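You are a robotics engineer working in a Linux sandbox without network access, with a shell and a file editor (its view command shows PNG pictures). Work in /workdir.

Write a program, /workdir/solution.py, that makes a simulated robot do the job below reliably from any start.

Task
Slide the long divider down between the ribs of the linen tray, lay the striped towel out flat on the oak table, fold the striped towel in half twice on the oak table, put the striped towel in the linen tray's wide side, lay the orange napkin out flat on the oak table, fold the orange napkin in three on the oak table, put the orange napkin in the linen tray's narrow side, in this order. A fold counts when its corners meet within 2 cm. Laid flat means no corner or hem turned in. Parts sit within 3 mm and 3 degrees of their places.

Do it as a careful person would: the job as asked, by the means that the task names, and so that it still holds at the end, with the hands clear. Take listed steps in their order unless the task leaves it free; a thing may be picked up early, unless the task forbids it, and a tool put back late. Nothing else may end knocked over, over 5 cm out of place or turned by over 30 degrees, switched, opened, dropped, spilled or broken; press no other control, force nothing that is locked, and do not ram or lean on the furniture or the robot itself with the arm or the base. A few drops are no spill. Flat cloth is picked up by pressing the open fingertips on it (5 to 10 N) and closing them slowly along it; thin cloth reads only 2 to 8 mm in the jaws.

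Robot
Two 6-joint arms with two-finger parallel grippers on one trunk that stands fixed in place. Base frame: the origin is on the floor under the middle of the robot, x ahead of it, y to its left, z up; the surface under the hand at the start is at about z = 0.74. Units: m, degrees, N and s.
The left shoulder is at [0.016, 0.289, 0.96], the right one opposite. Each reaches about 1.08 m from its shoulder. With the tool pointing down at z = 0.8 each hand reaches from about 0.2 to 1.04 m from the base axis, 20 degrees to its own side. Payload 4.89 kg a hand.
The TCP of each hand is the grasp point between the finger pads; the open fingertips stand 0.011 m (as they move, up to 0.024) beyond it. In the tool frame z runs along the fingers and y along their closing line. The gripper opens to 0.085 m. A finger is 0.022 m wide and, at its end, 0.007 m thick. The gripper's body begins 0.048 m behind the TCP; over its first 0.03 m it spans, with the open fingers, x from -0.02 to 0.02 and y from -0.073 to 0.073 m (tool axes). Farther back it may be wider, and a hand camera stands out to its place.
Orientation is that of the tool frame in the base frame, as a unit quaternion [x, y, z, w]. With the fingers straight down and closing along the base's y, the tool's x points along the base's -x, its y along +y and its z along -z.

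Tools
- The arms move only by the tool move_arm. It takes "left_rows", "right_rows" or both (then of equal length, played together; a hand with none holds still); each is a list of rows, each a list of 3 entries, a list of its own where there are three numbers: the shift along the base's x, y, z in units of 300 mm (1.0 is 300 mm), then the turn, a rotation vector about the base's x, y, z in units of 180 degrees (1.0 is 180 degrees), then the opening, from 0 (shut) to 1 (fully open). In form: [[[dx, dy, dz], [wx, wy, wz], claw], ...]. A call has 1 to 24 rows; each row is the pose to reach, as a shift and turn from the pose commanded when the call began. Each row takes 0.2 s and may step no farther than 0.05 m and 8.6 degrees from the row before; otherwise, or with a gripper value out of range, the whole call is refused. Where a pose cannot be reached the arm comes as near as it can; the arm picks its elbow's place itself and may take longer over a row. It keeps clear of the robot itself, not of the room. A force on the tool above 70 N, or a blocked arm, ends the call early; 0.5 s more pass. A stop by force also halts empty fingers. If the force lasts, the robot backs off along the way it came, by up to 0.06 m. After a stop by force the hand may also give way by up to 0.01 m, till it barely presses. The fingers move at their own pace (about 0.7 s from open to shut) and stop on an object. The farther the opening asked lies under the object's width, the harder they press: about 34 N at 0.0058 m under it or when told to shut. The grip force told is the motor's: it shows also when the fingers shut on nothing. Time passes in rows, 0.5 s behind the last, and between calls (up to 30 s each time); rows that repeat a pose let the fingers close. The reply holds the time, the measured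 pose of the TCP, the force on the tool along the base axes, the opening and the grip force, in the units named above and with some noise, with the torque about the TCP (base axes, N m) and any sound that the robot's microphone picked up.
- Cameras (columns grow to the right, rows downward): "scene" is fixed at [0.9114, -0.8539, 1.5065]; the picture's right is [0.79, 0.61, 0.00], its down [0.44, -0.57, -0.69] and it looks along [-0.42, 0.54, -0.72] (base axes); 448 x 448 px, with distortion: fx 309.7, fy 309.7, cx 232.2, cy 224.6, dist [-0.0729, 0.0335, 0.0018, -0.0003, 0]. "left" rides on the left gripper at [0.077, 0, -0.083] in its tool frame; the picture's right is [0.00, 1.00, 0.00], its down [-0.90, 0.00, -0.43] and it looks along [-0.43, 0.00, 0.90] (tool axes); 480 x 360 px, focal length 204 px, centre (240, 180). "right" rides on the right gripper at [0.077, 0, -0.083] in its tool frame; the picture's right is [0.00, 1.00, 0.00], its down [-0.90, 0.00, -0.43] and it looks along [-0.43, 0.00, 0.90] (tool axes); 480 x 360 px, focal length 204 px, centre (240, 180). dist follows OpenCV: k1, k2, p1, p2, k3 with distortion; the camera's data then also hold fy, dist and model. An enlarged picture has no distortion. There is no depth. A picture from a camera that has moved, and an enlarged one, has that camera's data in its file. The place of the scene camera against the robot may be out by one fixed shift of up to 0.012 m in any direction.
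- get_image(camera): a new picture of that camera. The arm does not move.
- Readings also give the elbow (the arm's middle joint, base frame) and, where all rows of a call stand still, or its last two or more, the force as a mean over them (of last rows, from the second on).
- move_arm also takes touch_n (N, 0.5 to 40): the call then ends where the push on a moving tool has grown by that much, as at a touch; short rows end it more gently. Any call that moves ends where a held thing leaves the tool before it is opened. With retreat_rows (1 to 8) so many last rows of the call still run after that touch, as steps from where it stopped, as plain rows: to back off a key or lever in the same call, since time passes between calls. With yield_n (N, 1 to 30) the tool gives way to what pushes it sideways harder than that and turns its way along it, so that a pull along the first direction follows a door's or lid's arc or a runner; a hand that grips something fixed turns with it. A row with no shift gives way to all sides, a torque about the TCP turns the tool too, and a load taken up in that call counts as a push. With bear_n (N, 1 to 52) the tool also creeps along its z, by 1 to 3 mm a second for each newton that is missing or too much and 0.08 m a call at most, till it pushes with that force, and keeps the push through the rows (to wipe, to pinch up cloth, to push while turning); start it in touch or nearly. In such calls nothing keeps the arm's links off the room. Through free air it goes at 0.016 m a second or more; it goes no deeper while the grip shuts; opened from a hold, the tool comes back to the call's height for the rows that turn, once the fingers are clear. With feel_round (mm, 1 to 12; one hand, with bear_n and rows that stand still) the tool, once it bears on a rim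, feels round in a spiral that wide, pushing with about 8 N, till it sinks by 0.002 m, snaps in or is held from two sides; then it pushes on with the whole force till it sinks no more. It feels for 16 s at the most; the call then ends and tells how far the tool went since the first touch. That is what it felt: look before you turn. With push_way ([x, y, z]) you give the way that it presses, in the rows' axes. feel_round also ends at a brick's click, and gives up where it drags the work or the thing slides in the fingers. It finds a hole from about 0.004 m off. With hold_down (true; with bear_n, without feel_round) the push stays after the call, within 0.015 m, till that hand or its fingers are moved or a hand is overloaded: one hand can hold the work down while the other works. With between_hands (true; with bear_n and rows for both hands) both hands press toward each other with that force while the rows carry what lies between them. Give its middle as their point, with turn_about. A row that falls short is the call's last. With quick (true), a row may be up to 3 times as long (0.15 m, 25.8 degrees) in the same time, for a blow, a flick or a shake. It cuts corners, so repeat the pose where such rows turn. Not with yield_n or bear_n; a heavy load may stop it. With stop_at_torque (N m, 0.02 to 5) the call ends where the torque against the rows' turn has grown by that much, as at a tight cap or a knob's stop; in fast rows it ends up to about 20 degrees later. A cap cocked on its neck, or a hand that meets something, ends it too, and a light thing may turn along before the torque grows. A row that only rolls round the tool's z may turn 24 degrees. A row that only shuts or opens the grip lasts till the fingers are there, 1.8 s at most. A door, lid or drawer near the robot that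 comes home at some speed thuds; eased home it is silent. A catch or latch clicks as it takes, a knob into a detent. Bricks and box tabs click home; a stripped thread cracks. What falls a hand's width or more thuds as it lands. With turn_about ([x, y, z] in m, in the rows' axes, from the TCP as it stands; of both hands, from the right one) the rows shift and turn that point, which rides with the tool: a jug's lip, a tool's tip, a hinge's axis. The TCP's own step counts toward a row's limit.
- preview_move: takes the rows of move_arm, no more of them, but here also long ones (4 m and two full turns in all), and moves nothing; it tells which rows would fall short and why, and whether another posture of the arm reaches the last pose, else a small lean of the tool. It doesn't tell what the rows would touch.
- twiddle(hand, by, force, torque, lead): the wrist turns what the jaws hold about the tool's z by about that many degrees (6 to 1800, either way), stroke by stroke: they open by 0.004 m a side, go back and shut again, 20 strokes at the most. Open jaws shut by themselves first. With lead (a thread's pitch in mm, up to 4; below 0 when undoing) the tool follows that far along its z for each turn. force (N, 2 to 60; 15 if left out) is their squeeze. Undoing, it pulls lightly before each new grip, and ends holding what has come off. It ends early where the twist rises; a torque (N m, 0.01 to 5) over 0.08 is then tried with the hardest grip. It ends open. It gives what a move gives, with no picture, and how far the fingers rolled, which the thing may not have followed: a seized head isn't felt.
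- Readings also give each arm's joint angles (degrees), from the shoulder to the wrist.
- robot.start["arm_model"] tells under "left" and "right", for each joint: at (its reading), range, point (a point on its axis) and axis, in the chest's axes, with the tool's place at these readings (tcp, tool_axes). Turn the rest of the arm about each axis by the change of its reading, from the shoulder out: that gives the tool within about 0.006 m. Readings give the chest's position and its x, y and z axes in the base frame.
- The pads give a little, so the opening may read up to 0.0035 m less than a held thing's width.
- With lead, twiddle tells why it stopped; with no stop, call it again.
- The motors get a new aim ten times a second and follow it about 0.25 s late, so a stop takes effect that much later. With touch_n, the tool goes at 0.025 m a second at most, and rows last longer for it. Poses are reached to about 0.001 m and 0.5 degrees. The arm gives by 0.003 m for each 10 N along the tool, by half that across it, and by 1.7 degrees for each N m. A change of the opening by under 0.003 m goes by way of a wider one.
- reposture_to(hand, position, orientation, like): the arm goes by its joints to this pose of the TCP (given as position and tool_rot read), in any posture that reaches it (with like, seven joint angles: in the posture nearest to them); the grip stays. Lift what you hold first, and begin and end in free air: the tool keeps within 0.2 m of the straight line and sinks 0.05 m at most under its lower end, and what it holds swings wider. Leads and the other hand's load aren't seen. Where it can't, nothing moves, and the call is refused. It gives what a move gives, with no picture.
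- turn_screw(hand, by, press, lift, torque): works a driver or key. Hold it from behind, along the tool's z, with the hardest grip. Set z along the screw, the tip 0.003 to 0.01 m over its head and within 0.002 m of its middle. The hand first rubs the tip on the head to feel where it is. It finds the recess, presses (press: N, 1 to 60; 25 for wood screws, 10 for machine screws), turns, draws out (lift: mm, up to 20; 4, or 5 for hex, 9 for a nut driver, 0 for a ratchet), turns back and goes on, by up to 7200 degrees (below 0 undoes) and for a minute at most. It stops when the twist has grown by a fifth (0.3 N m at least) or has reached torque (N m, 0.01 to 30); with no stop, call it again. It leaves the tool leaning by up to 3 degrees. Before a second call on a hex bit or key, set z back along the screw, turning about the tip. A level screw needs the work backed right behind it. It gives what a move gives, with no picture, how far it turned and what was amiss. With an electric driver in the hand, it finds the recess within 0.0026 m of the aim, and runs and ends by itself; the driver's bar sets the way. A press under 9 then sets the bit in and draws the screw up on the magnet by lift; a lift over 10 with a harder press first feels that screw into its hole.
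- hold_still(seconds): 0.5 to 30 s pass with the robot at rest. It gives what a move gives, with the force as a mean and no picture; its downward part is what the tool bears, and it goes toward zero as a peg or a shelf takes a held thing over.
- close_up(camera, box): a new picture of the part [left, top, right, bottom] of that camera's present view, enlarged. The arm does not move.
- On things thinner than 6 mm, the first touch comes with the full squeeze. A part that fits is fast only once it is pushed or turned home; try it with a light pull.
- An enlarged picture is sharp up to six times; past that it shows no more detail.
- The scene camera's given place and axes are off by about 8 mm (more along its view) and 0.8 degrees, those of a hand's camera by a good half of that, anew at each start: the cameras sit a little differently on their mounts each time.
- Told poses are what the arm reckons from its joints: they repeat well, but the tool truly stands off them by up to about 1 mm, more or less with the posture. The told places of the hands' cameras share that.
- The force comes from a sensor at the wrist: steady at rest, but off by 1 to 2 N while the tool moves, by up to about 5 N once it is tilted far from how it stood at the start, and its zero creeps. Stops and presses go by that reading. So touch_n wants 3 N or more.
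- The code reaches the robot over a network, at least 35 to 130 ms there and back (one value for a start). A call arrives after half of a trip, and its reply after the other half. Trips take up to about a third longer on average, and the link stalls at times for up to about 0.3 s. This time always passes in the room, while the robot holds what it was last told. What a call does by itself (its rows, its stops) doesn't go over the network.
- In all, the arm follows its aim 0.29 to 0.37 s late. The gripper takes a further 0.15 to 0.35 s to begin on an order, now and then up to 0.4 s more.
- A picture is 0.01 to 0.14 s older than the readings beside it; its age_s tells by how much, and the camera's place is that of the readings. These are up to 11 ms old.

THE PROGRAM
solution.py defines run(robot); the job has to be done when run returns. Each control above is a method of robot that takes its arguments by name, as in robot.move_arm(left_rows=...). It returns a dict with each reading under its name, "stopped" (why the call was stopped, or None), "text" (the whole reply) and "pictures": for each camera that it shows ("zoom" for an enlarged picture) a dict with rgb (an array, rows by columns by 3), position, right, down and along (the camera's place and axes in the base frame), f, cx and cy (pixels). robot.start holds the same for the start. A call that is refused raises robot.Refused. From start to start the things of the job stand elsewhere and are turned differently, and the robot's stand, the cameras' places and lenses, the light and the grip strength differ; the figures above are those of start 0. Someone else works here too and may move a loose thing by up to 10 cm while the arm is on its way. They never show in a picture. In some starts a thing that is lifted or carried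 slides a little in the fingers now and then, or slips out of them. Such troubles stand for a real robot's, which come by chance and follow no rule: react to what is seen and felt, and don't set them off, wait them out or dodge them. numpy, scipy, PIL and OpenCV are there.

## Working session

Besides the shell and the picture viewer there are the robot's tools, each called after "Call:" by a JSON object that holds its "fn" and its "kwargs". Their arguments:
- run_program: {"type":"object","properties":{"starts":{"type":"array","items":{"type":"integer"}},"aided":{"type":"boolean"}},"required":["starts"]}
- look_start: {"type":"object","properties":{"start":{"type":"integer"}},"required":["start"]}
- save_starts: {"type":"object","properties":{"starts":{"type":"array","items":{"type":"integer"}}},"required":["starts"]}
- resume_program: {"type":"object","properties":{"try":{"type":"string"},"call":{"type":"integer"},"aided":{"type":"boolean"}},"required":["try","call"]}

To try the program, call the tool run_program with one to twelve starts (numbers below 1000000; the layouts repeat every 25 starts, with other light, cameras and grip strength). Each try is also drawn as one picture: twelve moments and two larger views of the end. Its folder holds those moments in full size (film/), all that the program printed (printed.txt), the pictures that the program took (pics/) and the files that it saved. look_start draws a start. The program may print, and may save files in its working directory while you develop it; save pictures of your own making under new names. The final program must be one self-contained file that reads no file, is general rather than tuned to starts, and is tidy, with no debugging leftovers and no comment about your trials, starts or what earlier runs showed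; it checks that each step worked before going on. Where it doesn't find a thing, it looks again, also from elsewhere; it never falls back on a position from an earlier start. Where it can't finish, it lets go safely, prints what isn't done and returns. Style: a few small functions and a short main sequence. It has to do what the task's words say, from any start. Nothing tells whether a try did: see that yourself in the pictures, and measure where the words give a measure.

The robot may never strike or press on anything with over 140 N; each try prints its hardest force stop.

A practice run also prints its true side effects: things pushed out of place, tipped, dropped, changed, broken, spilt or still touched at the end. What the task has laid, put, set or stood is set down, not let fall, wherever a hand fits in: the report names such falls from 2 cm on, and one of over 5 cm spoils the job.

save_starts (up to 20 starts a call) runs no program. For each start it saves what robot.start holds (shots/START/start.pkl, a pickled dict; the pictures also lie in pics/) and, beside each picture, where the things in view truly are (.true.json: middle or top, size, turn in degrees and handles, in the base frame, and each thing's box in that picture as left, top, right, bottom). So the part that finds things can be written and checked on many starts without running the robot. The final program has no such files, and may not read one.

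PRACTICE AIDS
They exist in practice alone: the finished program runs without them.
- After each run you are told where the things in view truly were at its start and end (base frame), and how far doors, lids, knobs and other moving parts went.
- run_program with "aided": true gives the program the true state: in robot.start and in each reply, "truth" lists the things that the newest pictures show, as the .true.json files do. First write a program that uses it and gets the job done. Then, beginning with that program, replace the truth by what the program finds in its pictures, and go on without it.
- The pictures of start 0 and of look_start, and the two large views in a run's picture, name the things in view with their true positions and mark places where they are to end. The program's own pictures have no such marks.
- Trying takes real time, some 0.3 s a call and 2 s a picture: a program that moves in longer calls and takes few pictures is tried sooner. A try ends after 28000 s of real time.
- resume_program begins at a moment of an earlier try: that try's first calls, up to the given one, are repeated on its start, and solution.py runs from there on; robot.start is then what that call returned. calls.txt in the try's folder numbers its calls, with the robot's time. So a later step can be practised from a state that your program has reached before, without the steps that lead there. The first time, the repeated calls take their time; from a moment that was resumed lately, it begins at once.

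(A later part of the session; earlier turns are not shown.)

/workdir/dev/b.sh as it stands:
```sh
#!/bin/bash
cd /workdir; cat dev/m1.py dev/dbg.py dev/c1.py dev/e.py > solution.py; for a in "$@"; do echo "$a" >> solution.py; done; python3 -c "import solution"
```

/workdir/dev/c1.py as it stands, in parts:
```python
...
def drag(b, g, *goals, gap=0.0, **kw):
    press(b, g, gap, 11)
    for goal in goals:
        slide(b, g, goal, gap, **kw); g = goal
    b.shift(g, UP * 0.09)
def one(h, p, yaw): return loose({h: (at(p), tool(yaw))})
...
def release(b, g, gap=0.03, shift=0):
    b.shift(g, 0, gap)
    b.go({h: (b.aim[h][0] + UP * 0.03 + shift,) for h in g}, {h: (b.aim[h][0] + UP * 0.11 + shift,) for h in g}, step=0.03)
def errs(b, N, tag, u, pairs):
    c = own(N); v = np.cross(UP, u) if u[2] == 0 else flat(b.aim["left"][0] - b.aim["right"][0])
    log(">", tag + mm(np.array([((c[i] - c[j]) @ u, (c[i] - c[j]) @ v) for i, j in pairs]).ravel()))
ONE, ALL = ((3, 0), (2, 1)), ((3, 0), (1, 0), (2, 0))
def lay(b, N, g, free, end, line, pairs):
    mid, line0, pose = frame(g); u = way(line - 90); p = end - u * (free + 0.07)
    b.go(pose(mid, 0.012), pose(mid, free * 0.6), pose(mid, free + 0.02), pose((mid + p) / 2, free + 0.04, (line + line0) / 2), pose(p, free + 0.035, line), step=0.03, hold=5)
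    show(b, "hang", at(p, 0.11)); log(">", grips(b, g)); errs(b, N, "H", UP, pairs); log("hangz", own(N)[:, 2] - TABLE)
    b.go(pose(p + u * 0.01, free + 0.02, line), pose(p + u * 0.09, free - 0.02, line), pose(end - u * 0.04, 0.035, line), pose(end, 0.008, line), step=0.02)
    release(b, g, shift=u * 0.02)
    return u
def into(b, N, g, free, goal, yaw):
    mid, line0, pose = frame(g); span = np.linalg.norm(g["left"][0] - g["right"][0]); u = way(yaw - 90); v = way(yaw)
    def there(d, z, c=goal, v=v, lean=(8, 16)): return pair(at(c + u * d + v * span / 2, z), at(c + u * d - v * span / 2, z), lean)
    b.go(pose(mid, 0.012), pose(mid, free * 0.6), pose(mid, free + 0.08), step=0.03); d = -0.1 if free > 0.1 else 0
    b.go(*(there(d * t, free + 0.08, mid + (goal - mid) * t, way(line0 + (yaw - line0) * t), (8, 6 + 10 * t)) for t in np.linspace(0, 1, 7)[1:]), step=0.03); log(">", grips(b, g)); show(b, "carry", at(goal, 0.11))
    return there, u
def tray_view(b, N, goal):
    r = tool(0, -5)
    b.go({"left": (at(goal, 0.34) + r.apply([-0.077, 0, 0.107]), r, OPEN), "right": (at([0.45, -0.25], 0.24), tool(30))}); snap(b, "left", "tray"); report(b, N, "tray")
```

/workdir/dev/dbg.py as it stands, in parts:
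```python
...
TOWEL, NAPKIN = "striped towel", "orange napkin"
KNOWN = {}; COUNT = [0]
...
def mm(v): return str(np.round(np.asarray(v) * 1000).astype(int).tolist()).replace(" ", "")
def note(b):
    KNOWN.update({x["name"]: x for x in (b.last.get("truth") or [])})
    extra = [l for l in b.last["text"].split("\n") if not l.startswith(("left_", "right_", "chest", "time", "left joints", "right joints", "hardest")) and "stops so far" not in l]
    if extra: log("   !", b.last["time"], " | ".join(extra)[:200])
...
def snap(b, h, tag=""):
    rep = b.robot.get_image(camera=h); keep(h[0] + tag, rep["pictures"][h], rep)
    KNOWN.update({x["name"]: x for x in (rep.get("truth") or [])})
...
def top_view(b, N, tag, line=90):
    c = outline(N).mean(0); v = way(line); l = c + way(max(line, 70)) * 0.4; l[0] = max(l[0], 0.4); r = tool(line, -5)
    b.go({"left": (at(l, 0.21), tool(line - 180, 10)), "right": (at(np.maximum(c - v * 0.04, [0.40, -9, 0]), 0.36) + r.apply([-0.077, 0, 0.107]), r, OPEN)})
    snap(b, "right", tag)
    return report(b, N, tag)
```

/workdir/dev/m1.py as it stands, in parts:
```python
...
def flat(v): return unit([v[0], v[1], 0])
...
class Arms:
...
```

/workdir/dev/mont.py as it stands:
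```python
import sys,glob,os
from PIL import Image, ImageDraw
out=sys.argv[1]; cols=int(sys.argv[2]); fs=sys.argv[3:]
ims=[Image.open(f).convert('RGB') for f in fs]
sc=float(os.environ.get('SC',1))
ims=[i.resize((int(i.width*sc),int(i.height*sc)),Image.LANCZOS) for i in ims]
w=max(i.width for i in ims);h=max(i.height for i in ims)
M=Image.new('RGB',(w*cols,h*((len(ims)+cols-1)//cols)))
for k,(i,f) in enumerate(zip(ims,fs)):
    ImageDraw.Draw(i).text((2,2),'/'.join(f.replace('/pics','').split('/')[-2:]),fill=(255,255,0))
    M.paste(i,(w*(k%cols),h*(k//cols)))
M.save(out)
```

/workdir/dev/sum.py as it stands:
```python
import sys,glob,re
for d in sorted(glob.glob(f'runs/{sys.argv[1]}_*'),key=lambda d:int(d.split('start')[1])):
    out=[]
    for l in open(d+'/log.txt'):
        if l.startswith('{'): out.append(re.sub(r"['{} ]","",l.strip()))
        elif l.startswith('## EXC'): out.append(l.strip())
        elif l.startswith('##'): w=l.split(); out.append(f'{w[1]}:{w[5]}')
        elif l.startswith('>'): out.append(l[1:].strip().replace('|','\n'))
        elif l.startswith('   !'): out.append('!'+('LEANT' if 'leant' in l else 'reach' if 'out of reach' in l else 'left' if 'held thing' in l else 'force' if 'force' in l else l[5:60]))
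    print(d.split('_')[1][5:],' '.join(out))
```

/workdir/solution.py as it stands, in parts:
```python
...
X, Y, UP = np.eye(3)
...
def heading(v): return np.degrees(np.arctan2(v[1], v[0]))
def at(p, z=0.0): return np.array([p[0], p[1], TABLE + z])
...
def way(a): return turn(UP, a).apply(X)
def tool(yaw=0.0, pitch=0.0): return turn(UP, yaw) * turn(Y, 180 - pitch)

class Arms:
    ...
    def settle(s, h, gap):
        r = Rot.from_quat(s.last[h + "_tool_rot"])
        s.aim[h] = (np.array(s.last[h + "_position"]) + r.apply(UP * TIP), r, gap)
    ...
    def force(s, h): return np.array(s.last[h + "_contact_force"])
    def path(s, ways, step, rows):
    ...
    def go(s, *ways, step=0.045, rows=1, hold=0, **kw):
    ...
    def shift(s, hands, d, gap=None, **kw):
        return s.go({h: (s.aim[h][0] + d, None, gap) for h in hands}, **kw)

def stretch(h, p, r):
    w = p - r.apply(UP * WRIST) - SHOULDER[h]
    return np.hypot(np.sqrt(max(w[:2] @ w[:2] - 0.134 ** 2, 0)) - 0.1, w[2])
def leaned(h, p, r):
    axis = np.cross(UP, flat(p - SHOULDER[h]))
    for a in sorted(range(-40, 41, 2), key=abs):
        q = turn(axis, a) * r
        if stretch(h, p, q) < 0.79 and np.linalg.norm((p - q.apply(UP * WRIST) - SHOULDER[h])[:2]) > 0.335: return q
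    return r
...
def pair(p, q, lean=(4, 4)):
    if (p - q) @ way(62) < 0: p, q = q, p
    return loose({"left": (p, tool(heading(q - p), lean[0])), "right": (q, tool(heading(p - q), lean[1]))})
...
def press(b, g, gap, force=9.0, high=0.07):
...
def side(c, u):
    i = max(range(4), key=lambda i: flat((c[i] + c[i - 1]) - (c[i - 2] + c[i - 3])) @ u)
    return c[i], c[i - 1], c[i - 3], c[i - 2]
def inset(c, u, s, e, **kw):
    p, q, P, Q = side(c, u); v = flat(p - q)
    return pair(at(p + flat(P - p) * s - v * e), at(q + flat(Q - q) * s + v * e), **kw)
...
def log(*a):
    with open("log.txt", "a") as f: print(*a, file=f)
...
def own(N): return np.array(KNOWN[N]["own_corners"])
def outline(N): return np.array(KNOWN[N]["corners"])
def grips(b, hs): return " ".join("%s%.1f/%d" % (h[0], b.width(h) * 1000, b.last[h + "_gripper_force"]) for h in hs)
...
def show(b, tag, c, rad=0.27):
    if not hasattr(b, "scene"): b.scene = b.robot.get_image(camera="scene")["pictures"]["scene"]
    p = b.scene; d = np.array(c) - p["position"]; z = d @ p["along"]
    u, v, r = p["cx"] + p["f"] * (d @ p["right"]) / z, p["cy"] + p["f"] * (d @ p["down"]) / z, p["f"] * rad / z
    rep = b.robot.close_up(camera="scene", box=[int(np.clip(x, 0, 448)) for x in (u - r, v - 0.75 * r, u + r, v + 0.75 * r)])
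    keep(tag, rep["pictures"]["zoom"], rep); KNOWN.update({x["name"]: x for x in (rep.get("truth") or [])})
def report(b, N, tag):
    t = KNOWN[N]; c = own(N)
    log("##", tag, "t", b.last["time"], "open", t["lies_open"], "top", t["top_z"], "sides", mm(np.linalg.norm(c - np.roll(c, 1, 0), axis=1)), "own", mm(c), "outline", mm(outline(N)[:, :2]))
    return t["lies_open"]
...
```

View /tmp/a.png

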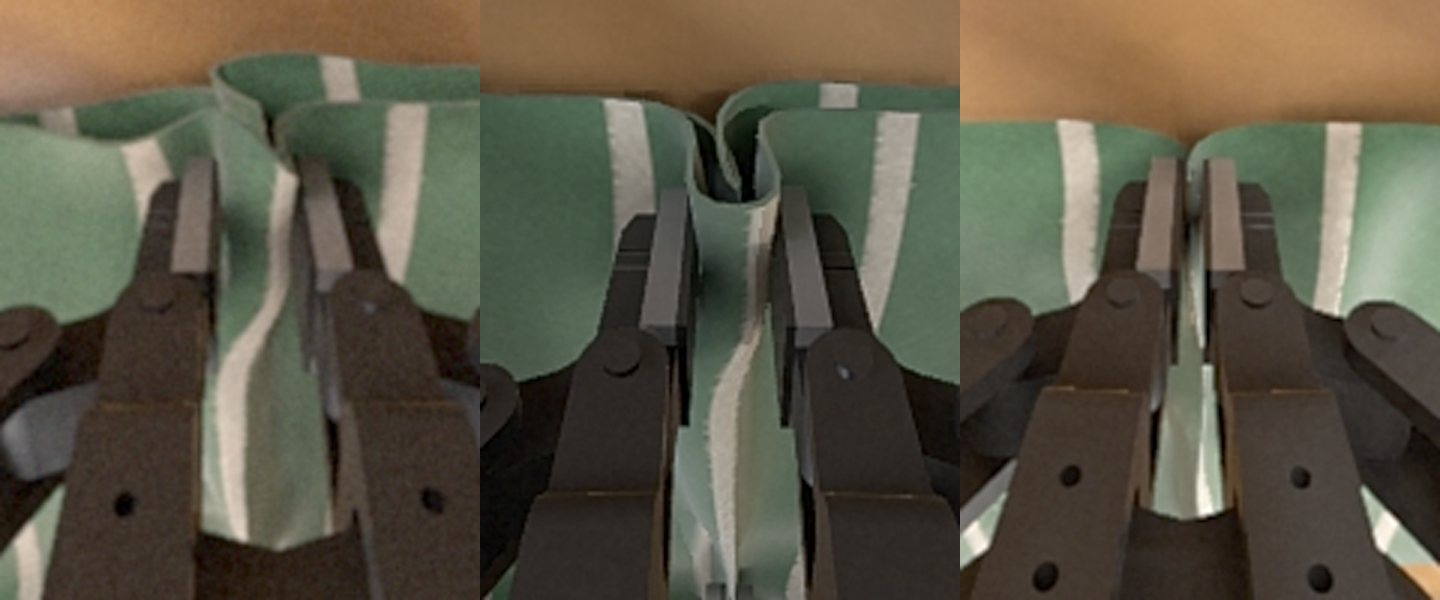

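```bash
cd /workdir; cat > dev/lay.py <<'E'
import json,glob,numpy as np
def truth(s):
    T={}
    for f in glob.glob(f'shots/{s}/pics/*.true.json'):
        d=json.load(open(f))
        for t in (d if isinstance(d,list) else d.get('things',d)): T[t['name']]=t
    return T
if __name__=="__main__":
  for s in range(25):
    T=truth(s); tb=np.array(T['oak table']['top'][:2]); r=lambda n:np.round((np.array(T[n]['centre'][:2])-tb)*1000).astype(int).tolist()
    c=np.array(T['striped towel']['own_corners']); n=np.array(T['orange napkin']['own_corners'])
    h=lambda v:round(np.degrees(np.arctan2(v[1],v[0])))
    print(s,tb.tolist(),'tray',T['linen tray']['centre'][0],r('linen tray'),T['linen tray']['yaw'],'tw',r('striped towel'),h(c[3]-c[2])-90,np.round(np.linalg.norm(c-np.roll(c,1,0),axis=1)*1000).astype(int).tolist(),'np',r('orange napkin'),h(n[2]-n[3]),np.round(np.linalg.norm(n-np.roll(n,1,0),axis=1)*1000).astype(int).tolist())
E
python3 dev/lay.py; cat runs/020_start2/calls.txt | cut -c1-60 | head -48
```

```text
0 [0.58, 0.02] tray 0.591 [11, 165] -92.0 tw [160, -438] 4 [171, 283, 201, 287] np [130, -165] -14 [102, 255, 127, 265]
1 [0.63, 0.07] tray 0.653 [23, 172] -90.0 tw [149, -454] 1 [171, 284, 201, 287] np [211, -165] 28 [92, 262, 128, 263]
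2 [0.63, 0.22] tray 0.662 [32, 162] -88.0 tw [200, -440] 7 [171, 285, 203, 286] np [219, -174] -6 [92, 261, 129, 261]
3 [0.63, 0.12] tray 0.657 [27, 159] -91.0 tw [210, -444] 2 [169, 285, 203, 285] np [171, -142] 20 [82, 261, 128, 263]
4 [0.73, 0.07] tray 0.746 [16, 170] -91.0 tw [200, -449] 1 [170, 283, 202, 285] np [169, -163] -4 [90, 261, 128, 264]
5 [0.58, 0.12] tray 0.619 [39, 174] -88.0 tw [159, -443] 1 [169, 286, 208, 286] np [216, -152] -10 [91, 260, 128, 262]
6 [0.68, 0.17] tray 0.73 [50, 160] -86.0 tw [144, -454] 3 [167, 285, 202, 285] np [159, -173] 27 [93, 263, 130, 263]
7 [0.68, 0.07] tray 0.711 [31, 156] -96.0 tw [154, -438] 4 [170, 282, 202, 287] np [162, -185] 16 [91, 259, 127, 263]
8 [0.63, 0.07] tray 0.687 [57, 157] -91.0 tw [204, -447] 0 [171, 284, 201, 286] np [169, -178] 16 [93, 261, 128, 263]
9 [0.68, 0.22] tray 0.712 [32, 160] -92.0 tw [206, -447] 4 [168, 286, 202, 287] np [150, -154] 21 [99, 257, 125, 263]
10 [0.58, 0.07] tray 0.605 [25, 159] -92.0 tw [190, -449] 9 [171, 284, 203, 287] np [130, -196] 11 [92, 261, 128, 263]
11 [0.58, 0.17] tray 0.593 [13, 167] -91.0 tw [197, -452] 3 [167, 286, 203, 286] np [144, -196] 1 [92, 261, 130, 262]
12 [0.63, 0.12] tray 0.663 [33, 166] -87.0 tw [200, -440] 5 [171, 286, 200, 287] np [237, -165] 1 [98, 257, 132, 263]
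13 [0.63, 0.02] tray 0.689 [59, 174] -90.0 tw [197, -444] 2 [170, 284, 201, 287] np [223, -197] 7 [90, 261, 129, 262]
14 [0.68, 0.12] tray 0.704 [24, 164] -87.0 tw [199, -447] 7 [169, 283, 202, 285] np [189, -166] 19 [92, 261, 129, 263]
15 [0.68, 0.12] tray 0.715 [35, 168] -93.0 tw [169, -451] 2 [170, 283, 202, 286] np [155, -200] 15 [93, 262, 128, 263]
16 [0.58, 0.07] tray 0.608 [28, 167] -93.0 tw [110, -454] 2 [170, 284, 201, 286] np [140, -209] 12 [93, 262, 128, 262]
17 [0.63, 0.02] tray 0.67 [40, 163] -89.0 tw [204, -441] 2 [170, 284, 201, 286] np [209, -172] 13 [94, 260, 130, 263]
18 [0.63, 0.12] tray 0.676 [46, 171] -90.0 tw [220, -439] 2 [170, 284, 201, 286] np [190, -158] -4 [91, 262, 129, 263]
19 [0.58, 0.12] tray 0.596 [16, 163] -95.0 tw [170, -447] 7 [168, 285, 202, 286] np [169, -169] -17 [92, 260, 128, 263]
20 [0.58, 0.12] tray 0.618 [38, 153] -89.0 tw [159, -439] 3 [172, 283, 202, 286] np [176, -175] -3 [93, 262, 128, 263]
21 [0.63, 0.07] tray 0.677 [47, 157] -90.0 tw [110, -447] 5 [171, 284, 202, 285] np [180, -145] 1 [98, 256, 130, 263]
22 [0.58, 0.12] tray 0.605 [25, 167] -89.0 tw [137, -451] 7 [166, 284, 203, 287] np [180, -179] -11 [92, 261, 129, 263]
23 [0.58, 0.17] tray 0.633 [53, 169] -91.0 tw [156, -441] 5 [171, 283, 202, 286] np [213, -177] 22 [97, 263, 129, 263]
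24 [0.58, 0.07] tray 0.629 [49, 172] -88.0 tw [163, -448] -2 [171, 284, 202, 286] np [210, -153] -8 [90, 260, 129, 262]
1 1.6 s move_arm
2 3.3 s move_arm
3 4.3 s move_arm
4 5.2 s move_arm
5 6.0 s move_arm
6 7.5 s move_arm
7 10.2 s move_arm
8 11.2 s move_arm
9 12.3 s move_arm
10 12.4 s get_image
11 12.4 s close_up
12 15.5 s move_arm
13 20.1 s move_arm
14 21.2 s move_arm
15 22.0 s move_arm
16 22.9 s move_arm
17 23.7 s move_arm
18 26.2 s move_arm
19 27.5 s move_arm
20 28.6 s move_arm
21 29.6 s move_arm
22 29.7 s close_up
23 32.8 s move_arm
24 35.4 s move_arm
25 36.5 s move_arm
26 37.4 s move_arm
27 38.3 s move_arm
28 40.0 s move_arm
29 41.0 s move_arm
30 43.8 s move_arm
31 43.9 s get_image
32 46.4 s move_arm
33 47.4 s move_arm
34 48.2 s move_arm
35 49.1 s move_arm
36 49.9 s move_arm
37 56.1 s move_arm
38 61.2 s move_arm
39 61.3 s close_up
40 65.9 s move_arm
41 67.6 s move_arm
42 69.3 s move_arm
43 71.1 s move_arm
44 71.2 s get_image
45 75.2 s move_arm
46 76.4 s move_arm
47 77.3 s move_arm
48 78.1 s move_arm
```

```bash
cd /workdir; cat >> dev/c1.py <<'E'
def pinch2(b, g, gap, force=8, pace=0.006):
    press(b, g, gap, force)
    b.shift(g, 0, 0.0, rows=int(gap / pace), bear_n=force)
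    log("> f" + "/".join(str(round(b.force(h)[2])) for h in g), grips(b, g))
    for h in g: b.settle(h, 0.0)
    b.shift(g, UP * 0.005, 0.0, hold=1)
def pull(b, N, far):
    g = inset(outline(N), X, 0.014, 0.03); span = np.linalg.norm(g["left"][0] - g["right"][0]); m = at([far - 0.014, own(N)[:, 1].mean()])
    drag(b, g, pair(m + Y * span / 2, m - Y * span / 2))
def comb(b, N, edge, s):
    p, q, P, Q = side(outline(N), -X); a = heading(p - q) % 180 - 90; y = (p + q)[1] / 2; m = (p + q) / 2 + way(a) * s
    b.go({"right": (at([0.6, -0.55], 0.25), tool(90)), "left": (at([0.5, y + 0.3], 0.2), tool(-90))})
    lean = np.interp(np.hypot(edge - 0.06, y + 0.42), [0.14, 0.26], [24, 0]); r = tool(-180, -lean)
    drag(b, {"left": (at(m), leaned("left", at(m), tool(a - 180)))}, {"left": (at([edge + 0.1, y]), tool(-180, -lean * 0.5))}, {"left": (at([edge + 0.004, y]), r)}, {"left": (at([edge + 0.03, y]), r)}, gap=0.08)
    show(b, "over", at([edge, y])); report(b, N, "over"); b.go({"left": (at([0.45, y + 0.15], 0.12), tool(-90))})
E
python3 - <<'E'
import sys; sys.path.insert(0,'/workdir')
import solution as s
print(s.tool(-180,-20).apply([0,0,1]), s.tool(-180,-20).apply([1,0,0]), s.tool(0,20).apply([0,0,1]))
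import numpy as np
for y in(-0.4,-0.3,-0.25):
  for l in (0,12,24): print(y,l,s.stretch('left',s.at([0.194,y]),s.tool(-180,l)), s.stretch('left',s.at([0.47,y]),s.tool(-180,0)))
E
```

```text
[ 0.342   0.     -0.9397] [0.9397 0.     0.342 ] [ 0.342   0.     -0.9397]
-0.4 0 0.7214679480060082 0.8082521741360577
-0.4 12 0.731935111731753 0.8082521741360577
-0.4 24 0.7448083465955698 0.8082521741360577
-0.3 0 0.6217041096856285 0.7191181544205822
-0.3 12 0.6335873299186775 0.7191181544205822
-0.3 24 0.6481388557155051 0.7191181544205822
-0.25 0 0.5718531279970408 0.6755472851119575
-0.25 12 0.5845960870748498 0.6755472851119575
-0.25 24 0.6001558978663925 0.6755472851119575
```

```bash
cd /workdir; sed -i 's/r = tool(-180, -lean)/r = tool(-180, lean)/; s/tool(-180, -lean \* 0.5)/tool(-180, lean * 0.5)/' dev/c1.py; cat > dev/e.py <<'E'
KEYS = [0.591, 0.653, 0.662, 0.657, 0.746, 0.619, 0.73, 0.712, 0.593, 0.689, 0.608, 0.633]
def variant(k): return dict(k=k, gap=[0.04, 0.04, 0.07, 0.078, 0.085, 0.074][k % 6], bear=[0, 1, 1, 1, 1, 0][k % 6], d=[0.04, 0.046][k // 6])
def run(robot):
    b = Arms(robot); note(b); t = dict(KNOWN); tab = np.array(t["oak table"]["top"])
    V = variant(KEYS.index(t["linen tray"]["centre"][0])); log(V)
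    N = TOWEL; p, q, P, Q = side(outline(N), X); a = heading(P - Q) % 180 - 90; edge = tab[0] - 0.39
    b.go({"right": (at((P + Q) / 2, 0.15), tool(a))})
    drag(b, one("right", (P + Q) / 2 + way(a) * 0.022, a), one("right", [0.42, tab[1] - 0.42], 0), gap=0.08); show(b, "towed", [0.5, tab[1] - 0.42, 0.74])
    comb(b, N, edge, 0.055); pull(b, N, max(0.71, edge + 0.475))
    if top_view(b, N, "flat") < 0.96: return
    c = own(N); p, q = at(c[0] + c[3]) / 2, at(c[1] + c[2]) / 2; v = flat(p - q); errs(b, N, "S", np.cross(v, UP), ONE)
    g = pair(at(p - v * 0.022), at(q + v * 0.022)); (pinch2 if V["bear"] else pinch)(b, g, 0.04)
    l1 = 122; work = at([max(0.48, edge + 0.2), tab[1] - 0.34])
    u = lay(b, N, g, 0.2, work + way(l1 - 90) * 0.1, l1, ONE)
    top_view(b, N, "fold1", l1); errs(b, N, "E1", u, ONE)
    c = own(N); p, q, _, _ = side(outline(N), u); free = c.mean(0) + u * abs((c[0] + c[1] - c[2] - c[3]) @ u) / 4
    g = pair(at(free + u * 0.022), at((p + q) / 2 - u * 0.022), (8, 4)); (pinch2 if V["bear"] else pinch)(b, g, V["gap"]); log("> P" + mm((own(N) - c) @ way(l1))); snap(b, "right", "p2"); snap(b, "left", "p2")
    u = lay(b, N, g, 0.145 - V["gap"] / 2, work + way(-50) * 0.05, 40, ALL)
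    top_view(b, N, "fold2", 40); errs(b, N, "E2", u, ALL); show(b, "f2", work, 0.16)
    if np.ptp(own(N), axis=0).max() > 0.05: return
    g = inset(outline(N), u, V["d"] - 0.0225, 0.025, lean=(8, 4)); pinch2(b, g, 0.045); snap(b, "right", "crease"); snap(b, "left", "crease")
    w = t["linen tray's wide side"]; yaw = w["yaw"] + 90; goal = at(w["top"]) - way(yaw) * 0.02
    there, u = into(b, N, g, 0.125, goal, yaw); errs(b, N, "H", UP, ALL)
    b.go(there(-0.12, 0.18), there(-0.11, 0.15), there(-0.04, 0.12), there(0.04, 0.04), there(0.055, 0.018), step=0.02)
    release(b, g, 0.025); tray_view(b, N, goal); errs(b, N, "E3", u, ALL)
E
dev/b.sh
```

```text
(no output)
```

Call:
{"fn": "run_program", "kwargs": {"starts": [0,1,2,3,4,5,6,9,11,13,16,23], "aided": true}}

```text
start 0: the program ran to its end; ended at 55 s after 33 calls; force stops 0; side effects: none; picture: runs/023_start0/film.png
truly, at the start (base frame, m): linen tray middle [0.591, 0.185, 0.762], turned -92.0 degrees; long divider middle [0.626, 0.418, 0.777], turned 0.0 degrees; striped towel middle [0.74, -0.418, 0.745], its own corners [[0.664, -0.275, 0.741], [0.654, -0.558, 0.741], [0.855, -0.56, 0.741], [0.835, -0.274, 0.741]], 48% lying open; oak table top [0.58, 0.02, 0.74], turned -90.0 degrees; linen tray's wide side top [0.593, 0.256, 0.745], turned -92.0 degrees; orange napkin middle [0.71, -0.145, 0.748], its own corners [[0.571, -0.144, 0.742], [0.812, -0.228, 0.741], [0.861, -0.111, 0.741], [0.604, -0.048, 0.741]], 45% lying open; linen tray's narrow side top [0.589, 0.084, 0.745], turned -92.0 degrees; divider stand middle [0.626, 0.418, 0.755], turned 0.0 degrees
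truly, at the end (base frame, m): linen tray middle [0.591, 0.185, 0.762], turned -92.0 degrees; long divider middle [0.626, 0.418, 0.777], turned 0.0 degrees; striped towel middle [0.488, -0.379, 0.742], its own corners [[0.335, -0.222, 0.741], [0.331, -0.51, 0.741], [0.701, -0.532, 0.741], [0.708, -0.247, 0.741]], 91% lying open; oak table top [0.58, 0.02, 0.74], turned -90.0 degrees; linen tray's wide side top [0.593, 0.256, 0.745], turned -92.0 degrees; orange napkin middle [0.71, -0.145, 0.748], its own corners [[0.571, -0.144, 0.742], [0.812, -0.228, 0.741], [0.861, -0.111, 0.741], [0.604, -0.048, 0.741]], 45% lying open; linen tray's narrow side top [0.589, 0.084, 0.745], turned -92.0 degrees

start 1: the program ran to its end; ended at 109 s after 61 calls; force stops 0; side effects: none; picture: runs/023_start1/film.png
truly, at the start (base frame, m): linen tray middle [0.653, 0.242, 0.762], turned -90.0 degrees; long divider middle [0.711, 0.519, 0.777], turned 11.0 degrees; striped towel middle [0.779, -0.384, 0.745], its own corners [[0.71, -0.237, 0.741], [0.686, -0.52, 0.741], [0.887, -0.532, 0.741], [0.881, -0.245, 0.741]], 48% lying open; oak table top [0.63, 0.07, 0.74], turned -90.0 degrees; linen tray's wide side top [0.653, 0.313, 0.745], turned -90.0 degrees; orange napkin middle [0.841, -0.095, 0.744], its own corners [[0.729, -0.174, 0.741], [0.974, -0.082, 0.741], [0.927, 0.037, 0.741], [0.696, -0.088, 0.741]], 53% lying open; linen tray's narrow side top [0.653, 0.141, 0.745], turned -90.0 degrees; divider stand middle [0.711, 0.519, 0.755], turned 11.0 degrees
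truly, at the end (base frame, m): linen tray middle [0.653, 0.242, 0.762], turned -90.0 degrees; long divider middle [0.711, 0.519, 0.777], turned 11.0 degrees; striped towel middle [0.497, -0.206, 0.759], its own corners [[0.423, -0.113, 0.744], [0.484, -0.277, 0.741], [0.574, -0.222, 0.741], [0.431, -0.169, 0.741]], 21% lying open; oak table top [0.63, 0.07, 0.74], turned -90.0 degrees; linen tray's wide side top [0.653, 0.313, 0.745], turned -90.0 degrees; orange napkin middle [0.841, -0.095, 0.744], its own corners [[0.729, -0.174, 0.741], [0.974, -0.082, 0.741], [0.927, 0.037, 0.741], [0.696, -0.088, 0.741]], 53% lying open; linen tray's narrow side top [0.653, 0.141, 0.745], turned -90.0 degrees; divider stand middle [0.711, 0.519, 0.755], turned 11.0 degrees

start 2: the program ran to its end; ended at 105 s after 58 calls; force stops 0; side effects: none; picture: runs/023_start2/film.png
truly, at the start (base frame, m): linen tray middle [0.662, 0.382, 0.762], turned -88.0 degrees; long divider middle [0.684, 0.641, 0.777], turned 2.0 degrees; striped towel middle [0.83, -0.22, 0.745], its own corners [[0.747, -0.079, 0.741], [0.749, -0.364, 0.741], [0.952, -0.356, 0.741], [0.918, -0.072, 0.741]], 48% lying open; oak table top [0.63, 0.22, 0.74], turned -90.0 degrees; linen tray's wide side top [0.66, 0.453, 0.745], turned -88.0 degrees; orange napkin middle [0.849, 0.046, 0.744], its own corners [[0.712, 0.045, 0.741], [0.965, -0.018, 0.741], [0.994, 0.108, 0.741], [0.734, 0.134, 0.741]], 52% lying open; linen tray's narrow side top [0.665, 0.281, 0.745], turned -88.0 degrees; divider stand middle [0.684, 0.641, 0.755], turned 2.0 degrees
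truly, at the end (base frame, m): linen tray middle [0.662, 0.382, 0.762], turned -88.0 degrees; long divider middle [0.684, 0.641, 0.777], turned 2.0 degrees; striped towel middle [0.492, -0.097, 0.75], its own corners [[0.336, -0.13, 0.741], [0.377, -0.129, 0.741], [0.488, -0.139, 0.741], [0.397, -0.054, 0.741]], 33% lying open; oak table top [0.63, 0.22, 0.74], turned -90.0 degrees; linen tray's wide side top [0.66, 0.453, 0.745], turned -88.0 degrees; orange napkin middle [0.849, 0.046, 0.744], its own corners [[0.712, 0.045, 0.741], [0.965, -0.018, 0.741], [0.994, 0.108, 0.741], [0.734, 0.134, 0.741]], 52% lying open; linen tray's narrow side top [0.665, 0.281, 0.745], turned -88.0 degrees; divider stand middle [0.684, 0.641, 0.755], turned 2.0 degrees

start 3: the program ran to its end; ended at 49 s after 30 calls; force stops 0; side effects: none; picture: runs/023_start3/film.png
truly, at the start (base frame, m): linen tray middle [0.657, 0.279, 0.762], turned -91.0 degrees; long divider middle [0.694, 0.562, 0.777], turned 5.0 degrees; striped towel middle [0.84, -0.324, 0.745], its own corners [[0.772, -0.177, 0.741], [0.748, -0.461, 0.741], [0.951, -0.47, 0.741], [0.941, -0.185, 0.741]], 49% lying open; oak table top [0.63, 0.12, 0.74], turned -90.0 degrees; linen tray's wide side top [0.658, 0.35, 0.745], turned -91.0 degrees; orange napkin middle [0.801, -0.022, 0.744], its own corners [[0.676, -0.074, 0.741], [0.933, -0.03, 0.741], [0.906, 0.095, 0.741], [0.658, 0.006, 0.741]], 52% lying open; linen tray's narrow side top [0.655, 0.178, 0.745], turned -91.0 degrees; divider stand middle [0.694, 0.562, 0.755], turned 5.0 degrees
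truly, at the end (base frame, m): linen tray middle [0.657, 0.279, 0.762], turned -91.0 degrees; long divider middle [0.694, 0.562, 0.777], turned 5.0 degrees; striped towel middle [0.496, -0.296, 0.741], its own corners [[0.341, -0.139, 0.741], [0.341, -0.432, 0.741], [0.714, -0.444, 0.741], [0.714, -0.158, 0.741]], 91% lying open; oak table top [0.63, 0.12, 0.74], turned -90.0 degrees; linen tray's wide side top [0.658, 0.35, 0.745], turned -91.0 degrees; orange napkin middle [0.801, -0.022, 0.744], its own corners [[0.676, -0.074, 0.741], [0.933, -0.03, 0.741], [0.906, 0.095, 0.741], [0.658, 0.006, 0.741]], 52% lying open; linen tray's narrow side top [0.655, 0.178, 0.745], turned -91.0 degrees

start 4: the program ran to its end; ended at 143 s after 76 calls; force stops 1, the hardest at 70 N; side effects: none; picture: runs/023_start4/film.png
truly, at the start (base frame, m): linen tray middle [0.746, 0.24, 0.762], turned -91.0 degrees; long divider middle [0.795, 0.512, 0.777], turned 10.0 degrees; striped towel middle [0.93, -0.379, 0.745], its own corners [[0.862, -0.232, 0.741], [0.837, -0.514, 0.741], [1.039, -0.526, 0.741], [1.032, -0.241, 0.741]], 48% lying open; oak table top [0.73, 0.07, 0.74], turned -90.0 degrees; linen tray's wide side top [0.747, 0.311, 0.745], turned -91.0 degrees; orange napkin middle [0.899, -0.093, 0.744], its own corners [[0.763, -0.097, 0.741], [1.018, -0.153, 0.741], [1.043, -0.027, 0.741], [0.78, -0.009, 0.741]], 52% lying open; linen tray's narrow side top [0.745, 0.139, 0.745], turned -91.0 degrees
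truly, at the end (base frame, m): linen tray middle [0.746, 0.24, 0.762], turned -91.0 degrees; long divider middle [0.795, 0.512, 0.777], turned 10.0 degrees; striped towel middle [0.719, 0.326, 0.775], its own corners [[0.597, 0.325, 0.746], [0.622, 0.326, 0.746], [0.731, 0.293, 0.746], [0.757, 0.324, 0.746]], 20% lying open; oak table top [0.73, 0.07, 0.74], turned -90.0 degrees; linen tray's wide side top [0.747, 0.311, 0.745], turned -91.0 degrees; orange napkin middle [0.899, -0.093, 0.744], its own corners [[0.763, -0.097, 0.741], [1.018, -0.153, 0.741], [1.043, -0.027, 0.741], [0.78, -0.009, 0.741]], 52% lying open; linen tray's narrow side top [0.745, 0.139, 0.745], turned -91.0 degrees; divider stand middle [0.795, 0.512, 0.755], turned 10.0 degrees

start 5: the program ran to its end; ended at 55 s after 33 calls; force stops 0; side effects: none; picture: runs/023_start5/film.png
truly, at the start (base frame, m): linen tray middle [0.619, 0.294, 0.762], turned -88.0 degrees; long divider middle [0.621, 0.555, 0.777], turned 7.0 degrees; striped towel middle [0.739, -0.323, 0.745], its own corners [[0.673, -0.175, 0.741], [0.64, -0.459, 0.741], [0.848, -0.472, 0.741], [0.842, -0.186, 0.741]], 49% lying open; oak table top [0.58, 0.12, 0.74], turned -90.0 degrees; linen tray's wide side top [0.617, 0.365, 0.745], turned -88.0 degrees; orange napkin middle [0.796, -0.032, 0.744], its own corners [[0.66, -0.022, 0.741], [0.907, -0.104, 0.741], [0.946, 0.018, 0.741], [0.688, 0.065, 0.741]], 52% lying open; linen tray's narrow side top [0.623, 0.193, 0.745], turned -88.0 degrees; divider stand middle [0.621, 0.555, 0.755], turned 7.0 degrees
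truly, at the end (base frame, m): linen tray middle [0.619, 0.294, 0.762], turned -88.0 degrees; long divider middle [0.621, 0.555, 0.777], turned 7.0 degrees; striped towel middle [0.485, -0.298, 0.741], its own corners [[0.335, -0.135, 0.741], [0.326, -0.43, 0.741], [0.698, -0.452, 0.741], [0.708, -0.166, 0.741]], 91% lying open; oak table top [0.58, 0.12, 0.74], turned -90.0 degrees; linen tray's wide side top [0.617, 0.365, 0.745], turned -88.0 degrees; orange napkin middle [0.796, -0.032, 0.744], its own corners [[0.66, -0.022, 0.741], [0.907, -0.104, 0.741], [0.946, 0.018, 0.741], [0.688, 0.065, 0.741]], 52% lying open; linen tray's narrow side top [0.623, 0.193, 0.745], turned -88.0 degrees

start 6: the program ran to its end; ended at 137 s after 75 calls; force stops 0; side effects: none; picture: runs/023_start6/film.png
truly, at the start (base frame, m): linen tray middle [0.73, 0.33, 0.762], turned -86.0 degrees; long divider middle [0.768, 0.616, 0.777], turned -11.0 degrees; striped towel middle [0.824, -0.284, 0.745], its own corners [[0.755, -0.138, 0.741], [0.735, -0.422, 0.741], [0.937, -0.428, 0.741], [0.922, -0.143, 0.741]], 49% lying open; oak table top [0.68, 0.17, 0.74], turned -90.0 degrees; linen tray's wide side top [0.725, 0.401, 0.745], turned -86.0 degrees; orange napkin middle [0.839, -0.003, 0.744], its own corners [[0.724, -0.08, 0.741], [0.972, 0.007, 0.741], [0.927, 0.129, 0.741], [0.694, 0.008, 0.741]], 52% lying open; linen tray's narrow side top [0.737, 0.229, 0.745], turned -86.0 degrees
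truly, at the end (base frame, m): linen tray middle [0.73, 0.33, 0.762], turned -86.0 degrees; long divider middle [0.768, 0.616, 0.777], turned -11.0 degrees; striped towel middle [0.649, 0.386, 0.765], its own corners [[0.551, 0.436, 0.766], [0.563, 0.322, 0.746], [0.555, 0.38, 0.746], [0.559, 0.419, 0.748]], 22% lying open; oak table top [0.68, 0.17, 0.74], turned -90.0 degrees; linen tray's wide side top [0.725, 0.401, 0.745], turned -86.0 degrees; orange napkin middle [0.839, -0.003, 0.744], its own corners [[0.724, -0.079, 0.741], [0.972, 0.007, 0.741], [0.927, 0.129, 0.741], [0.694, 0.008, 0.741]], 52% lying open; linen tray's narrow side top [0.737, 0.229, 0.745], turned -86.0 degrees; divider stand middle [0.768, 0.616, 0.755], turned -11.0 degrees; teal t-shirt middle [0.489, -0.609, 0.773], its own corners (two of the hem, then the upper outer ends) [[0.534, -0.603, 0.743], [0.493, -0.597, 0.741], [0.442, -0.537, 0.741], [0.508, -0.711, 0.741]], the middle of its top edge [0.435, -0.623, 0.747], 21% lying open

start 9: the program ran to its end; ended at 108 s after 59 calls; force stops 0; side effects: none; picture: runs/023_start9/film.png
truly, at the start (base frame, m): linen tray middle [0.712, 0.38, 0.762], turned -92.0 degrees; long divider middle [0.732, 0.618, 0.777], turned 0.0 degrees; striped towel middle [0.886, -0.227, 0.745], its own corners [[0.815, -0.082, 0.741], [0.799, -0.368, 0.741], [1.001, -0.37, 0.741], [0.983, -0.084, 0.741]], 49% lying open; oak table top [0.68, 0.22, 0.74], turned -90.0 degrees; linen tray's wide side top [0.715, 0.451, 0.745], turned -92.0 degrees; orange napkin middle [0.83, 0.066, 0.747], its own corners [[0.714, -0.011, 0.742], [0.962, 0.057, 0.741], [0.935, 0.179, 0.741], [0.689, 0.085, 0.741]], 46% lying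 open; linen tray's narrow side top [0.708, 0.279, 0.745], turned -92.0 degrees
truly, at the end (base frame, m): linen tray middle [0.712, 0.38, 0.762], turned -92.0 degrees; long divider middle [0.732, 0.618, 0.777], turned 0.0 degrees; striped towel middle [0.44, -0.13, 0.749], its own corners [[0.318, -0.191, 0.741], [0.347, -0.16, 0.748], [0.48, -0.294, 0.741], [0.333, -0.047, 0.741]], 38% lying open; oak table top [0.68, 0.22, 0.74], turned -90.0 degrees; linen tray's wide side top [0.715, 0.451, 0.745], turned -92.0 degrees; orange napkin middle [0.83, 0.066, 0.747], its own corners [[0.714, -0.011, 0.742], [0.962, 0.057, 0.741], [0.935, 0.179, 0.741], [0.689, 0.085, 0.741]], 46% lying open; linen tray's narrow side top [0.708, 0.279, 0.745], turned -92.0 degrees

start 11: the program ran to its end; ended at 50 s after 32 calls; force stops 2, the hardest at 70 N; side effects: none; picture: runs/023_start11/film.png
truly, at the start (base frame, m): linen tray middle [0.593, 0.337, 0.762], turned -91.0 degrees; long divider middle [0.626, 0.596, 0.777], turned 2.0 degrees; striped towel middle [0.777, -0.282, 0.745], its own corners [[0.708, -0.136, 0.741], [0.687, -0.421, 0.741], [0.89, -0.427, 0.741], [0.875, -0.141, 0.741]], 48% lying open; oak table top [0.58, 0.17, 0.74], turned -90.0 degrees; linen tray's wide side top [0.594, 0.408, 0.745], turned -91.0 degrees; orange napkin middle [0.724, -0.026, 0.744], its own corners [[0.587, -0.043, 0.741], [0.846, -0.077, 0.741], [0.861, 0.052, 0.741], [0.599, 0.048, 0.741]], 52% lying open; linen tray's narrow side top [0.59, 0.236, 0.745], turned -91.0 degrees
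truly, at the end (base frame, m): linen tray middle [0.593, 0.337, 0.762], turned -91.0 degrees; long divider middle [0.626, 0.596, 0.777], turned 2.0 degrees; striped towel middle [0.483, -0.237, 0.741], its own corners [[0.338, -0.069, 0.741], [0.322, -0.362, 0.741], [0.691, -0.398, 0.741], [0.709, -0.112, 0.741]], 91% lying open; oak table top [0.58, 0.17, 0.74], turned -90.0 degrees; linen tray's wide side top [0.594, 0.408, 0.745], turned -91.0 degrees; orange napkin middle [0.724, -0.026, 0.744], its own corners [[0.587, -0.043, 0.741], [0.846, -0.077, 0.741], [0.861, 0.052, 0.741], [0.599, 0.048, 0.741]], 52% lying open; linen tray's narrow side top [0.59, 0.236, 0.745], turned -91.0 degrees

start 13: the program ran to its end; ended at 112 s after 61 calls; force stops 0; side effects: none; picture: runs/023_start13/film.png
truly, at the start (base frame, m): linen tray middle [0.689, 0.194, 0.762], turned -90.0 degrees; long divider middle [0.675, 0.433, 0.777], turned 3.0 degrees; striped towel middle [0.827, -0.424, 0.745], its own corners [[0.757, -0.278, 0.741], [0.736, -0.561, 0.741], [0.937, -0.571, 0.741], [0.927, -0.284, 0.741]], 49% lying open; oak table top [0.63, 0.02, 0.74], turned -90.0 degrees; linen tray's wide side top [0.689, 0.265, 0.745], turned -90.0 degrees; orange napkin middle [0.853, -0.177, 0.744], its own corners [[0.72, -0.208, 0.741], [0.981, -0.213, 0.741], [0.981, -0.084, 0.741], [0.721, -0.118, 0.741]], 52% lying open; linen tray's narrow side top [0.688, 0.093, 0.745], turned -90.0 degrees; divider stand middle [0.675, 0.433, 0.755], turned 3.0 degrees
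truly, at the end (base frame, m): linen tray middle [0.689, 0.194, 0.762], turned -90.0 degrees; long divider middle [0.675, 0.433, 0.777], turned 3.0 degrees; striped towel middle [0.488, -0.304, 0.751], its own corners [[0.345, -0.331, 0.741], [0.379, -0.368, 0.741], [0.467, -0.327, 0.741], [0.423, -0.232, 0.742]], 28% lying open; oak table top [0.63, 0.02, 0.74], turned -90.0 degrees; linen tray's wide side top [0.689, 0.265, 0.745], turned -90.0 degrees; orange napkin middle [0.853, -0.177, 0.744], its own corners [[0.72, -0.208, 0.741], [0.981, -0.213, 0.741], [0.981, -0.084, 0.741], [0.721, -0.118, 0.741]], 52% lying open; linen tray's narrow side top [0.688, 0.093, 0.745], turned -90.0 degrees; divider stand middle [0.675, 0.433, 0.755], turned 3.0 degrees

start 16: the program ran to its end; ended at 49 s after 33 calls; force stops 3, the hardest at 70 N; side effects: none; picture: runs/023_start16/film.png
truly, at the start (base frame, m): linen tray middle [0.608, 0.237, 0.762], turned -93.0 degrees; long divider middle [0.651, 0.505, 0.777], turned 7.0 degrees; striped towel middle [0.69, -0.384, 0.745], its own corners [[0.62, -0.238, 0.741], [0.598, -0.521, 0.741], [0.799, -0.53, 0.741], [0.79, -0.244, 0.741]], 48% lying open; oak table top [0.58, 0.07, 0.74], turned -90.0 degrees; linen tray's wide side top [0.611, 0.308, 0.745], turned -93.0 degrees; orange napkin middle [0.72, -0.139, 0.744], its own corners [[0.59, -0.184, 0.741], [0.851, -0.162, 0.741], [0.839, -0.035, 0.741], [0.583, -0.091, 0.741]], 52% lying open; linen tray's narrow side top [0.604, 0.136, 0.745], turned -93.0 degrees; folded yellow t-shirt middle [0.665, -0.704, 0.771], turned -89.0 degrees; folded yellow t-shirt middle [0.675, -0.7, 0.75], turned -91.0 degrees
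truly, at the end (base frame, m): linen tray middle [0.608, 0.237, 0.762], turned -93.0 degrees; long divider middle [0.651, 0.505, 0.777], turned 7.0 degrees; striped towel middle [0.314, -0.345, 0.743], its own corners [[0.222, -0.208, 0.749], [0.213, -0.489, 0.741], [0.476, -0.481, 0.741], [0.451, -0.194, 0.741]], 68% lying open; oak table top [0.58, 0.07, 0.74], turned -90.0 degrees; linen tray's wide side top [0.611, 0.308, 0.745], turned -93.0 degrees; orange napkin middle [0.72, -0.139, 0.744], its own corners [[0.589, -0.18, 0.741], [0.851, -0.162, 0.741], [0.839, -0.035, 0.741], [0.583, -0.091, 0.741]], 51% lying open; linen tray's narrow side top [0.604, 0.136, 0.745], turned -93.0 degrees

start 23: the program ran to its end; ended at 56 s after 34 calls; force stops 1, the hardest at 70 N; side effects: none; picture: runs/023_start23/film.png
truly, at the start (base frame, m): linen tray middle [0.633, 0.339, 0.762], turned -91.0 degrees; long divider middle [0.652, 0.614, 0.777], turned 1.0 degrees; striped towel middle [0.736, -0.271, 0.745], its own corners [[0.659, -0.129, 0.741], [0.651, -0.412, 0.741], [0.853, -0.412, 0.741], [0.83, -0.127, 0.741]], 48% lying open; oak table top [0.58, 0.17, 0.74], turned -90.0 degrees; linen tray's wide side top [0.633, 0.41, 0.745], turned -91.0 degrees; orange napkin middle [0.793, -0.007, 0.744], its own corners [[0.672, -0.077, 0.742], [0.926, -0.009, 0.741], [0.893, 0.116, 0.741], [0.649, 0.017, 0.741]], 53% lying open; linen tray's narrow side top [0.631, 0.238, 0.745], turned -91.0 degrees; divider stand middle [0.652, 0.614, 0.755], turned 1.0 degrees
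truly, at the end (base frame, m): linen tray middle [0.633, 0.339, 0.762], turned -91.0 degrees; long divider middle [0.652, 0.614, 0.777], turned 1.0 degrees; striped towel middle [0.47, -0.209, 0.742], its own corners [[0.346, -0.031, 0.741], [0.304, -0.322, 0.741], [0.605, -0.388, 0.741], [0.71, -0.113, 0.741]], 86% lying open; oak table top [0.58, 0.17, 0.74], turned -90.0 degrees; linen tray's wide side top [0.633, 0.41, 0.745], turned -91.0 degrees; orange napkin middle [0.793, -0.007, 0.744], its own corners [[0.672, -0.074, 0.741], [0.926, -0.009, 0.741], [0.893, 0.116, 0.741], [0.649, 0.017, 0.741]], 53% lying open; linen tray's narrow side top [0.631, 0.238, 0.745], turned -91.0 degrees
```

```bash
cd /workdir; python3 dev/sum.py 023
```

```text
0 k:0,gap:0.04,bear:0,d:0.04 F9 !left F7 !reach F7 F8 !left over:0.67 F9/11 flat:0.91
1 k:1,gap:0.04,bear:1,d:0.04 F11 !left F8 F10 F11 !left over:0.68 F8/12 flat:0.98 S[444,-49,400,-46] f7/12 l2.8/14 r1.9/33 l2.8/14 r1.9/33 H[-7,-68,69,-69] fold1:0.59 E1[1,-70,75,-74] f8/10 l1.9/27 r0.0/16 P[0,13,10,2] l1.9/26 r0.0/17 H[-6,-30,-6,-59,-6,50] fold2:0.21 E2[48,-30,165,-59,181,46]
2 k:2,gap:0.07,bear:1,d:0.04 F9 !left F11 F9 F8 !left over:0.81 F12/11 flat:1.0 S[449,-18,447,-10] f6/15 l2.3/19 r2.3/19 l2.3/19 r2.3/20 H[3,-13,-1,-10] fold1:0.53 E1[9,-12,1,-9] f9/5 l8.4/9 r14.8/17 P[-24,27,23,-20] l3.4/19 r14.4/18 H[-12,84,16,21,-12,114] fold2:0.33 E2[-19,96,26,32,105,111]
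3 k:3,gap:0.078,bear:1,d:0.04 F9 !left F8 F9 F9 !left over:0.68 F8/12 flat:0.91
4 k:4,gap:0.085,bear:1,d:0.04 F8 !left F10 F10 F10 !left over:0.66 F8/8 flat:1.0 S[449,-17,446,-10] f8/7 l2.4/35 r2.4/35 l2.4/34 r2.4/34 H[2,-13,-1,-10] fold1:0.53 E1[11,-11,2,-10] !left !force f4/4 l3.2/34 r12.0/32 P[-41,28,24,-37] l3.2/34 r12.4/29 H[-2,12,7,11,-10,21] fold2:0.27 E2[-1,17,30,9,-1,25] f8/8 l12.4/34 r6.4/6 !reach l4.8/23 r2.4/34 H[-74,153,-33,30,-93,137] !reach tray:0.2 E3[-2,160,-1,25,30,135]
5 k:5,gap:0.074,bear:0,d:0.04 F8 !left F9 F8 F8 !reach !reach over:0.69 F11/7 flat:0.91
6 k:6,gap:0.04,bear:0,d:0.046 F10 !left F10 F10 F9 !left over:0.65 F10/12 flat:1.0 S[449,-19,447,-12] f8/6 l2.5/28 r2.5/28 l2.5/28 r2.5/28 H[2,-17,3,-15] fold1:0.53 E1[9,-15,5,-15] f8/5 l5.6/20 r3.1/28 P[-31,13,9,-42] l2.5/10 r3.1/28 H[10,35,1,18,-21,23] fold2:0.28 E2[11,39,30,13,-18,30] f9/8 l6.7/15 r11.5/23 !reach l2.5/28 r6.4/23 H[6,22,-22,60,-47,15] !reach !reach tray:0.22 E3[18,7,115,4,56,0]
9 k:7,gap:0.04,bear:1,d:0.046 F7 !left F8 F9 F10 !left over:0.67 F8/8 flat:1.0 S[448,-14,447,-9] f9/8 l2.4/45 r2.4/45 l2.4/45 r2.4/44 H[3,-10,-1,-9] fold1:0.52 E1[9,-9,1,-9] f9/8 l0.0/36 r1.7/44 P[-22,14,7,-5] !left l0.0/36 r1.7/44 H[-46,96,-10,57,-46,45] fold2:0.38 E2[-101,104,-5,42,183,58]
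11 k:8,gap:0.07,bear:1,d:0.046 F8 !left F8 !reach F8 F10 !reach !reach over:0.69 !force !force F4/15 flat:0.91
13 k:9,gap:0.078,bear:1,d:0.046 F8 !left F11 F6 F9 !left over:0.73 F8/8 flat:1.0 S[448,-20,444,-16] f9/2 l2.3/34 r2.3/33 l2.3/33 r2.3/33 H[2,-17,1,-17] fold1:0.53 E1[10,-16,4,-16] f8/9 l4.8/5 r12.7/33 P[-30,28,26,-20] l4.4/5 r12.7/33 H[-17,87,6,15,-17,100] fold2:0.28 E2[-26,123,50,2,75,96]
16 k:10,gap:0.085,bear:1,d:0.046 F8 !left F9 F8 F9 !left over:0.65 !force !force !force F6/2 flat:0.68
23 k:11,gap:0.074,bear:0,d:0.046 F10 !left F8 !reach F9 F9 !reach !reach over:0.68 !force F11/-1 flat:0.86
```

```bash
cd /workdir; grep -h "out of reach" runs/023_start{0,5,11,23}/log.txt | cut -c1-200; SC=0.7 python3 dev/mont.py /tmp/a.png 4 runs/023_start{0,3,5,11}/s01_over.png runs/023_start{0,3,5,1}/s02*.png runs/023_start{2,4,9,13}/s01_over.png runs/023_start{4,6}/s*_f2.png runs/023_start{4,6}/s*_carry.png
```

```text
   ! 28.6 left hand out of reach, approached as far as the arm can: row 3 (row 3: the arm would meet the other arm; short by 0.005 m and 1.0 degrees)
   ! 29.5 left hand out of reach, approached as far as the arm can: row 2 (row 2: the arm would meet the other arm; short by 0.013 m and 0.0 degrees) | stopped in row 2 (left hand): the held thing lef
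   ! 30.6 left hand out of reach, approached as far as the arm can: row 2 (row 2: the arm would meet the other arm; short by 0.011 m and 0.0 degrees)
   ! 25.8 left hand out of reach, approached as far as the arm can: row 3 (row 3: the arm would meet the other arm; short by 0.007 m and 0.0 degrees)
   ! 27.8 left hand out of reach, approached as far as the arm can: row 2 (row 2: the arm would meet the other arm; short by 0.027 m and 0.0 degrees) | stopped in row 2 (left hand): the held thing lef
   ! 28.9 left hand out of reach, approached as far as the arm can: row 2 (row 2: the arm would meet the other arm; short by 0.03 m and 0.0 degrees)
   ! 28.3 left hand out of reach, approached as far as the arm can: row 3 (row 3: the arm would meet the other arm; short by 0.007 m and 0.0 degrees)
   ! 30.2 left hand out of reach, approached as far as the arm can: row 2 (row 2: the arm would meet the other arm; short by 0.028 m and 0.0 degrees) | stopped in row 2 (left hand): the held thing lef
   ! 31.9 left hand out of reach, approached as far as the arm can: row 2 (row 2: the arm would meet the other arm; short by 0.031 m and 0.0 degrees)
```

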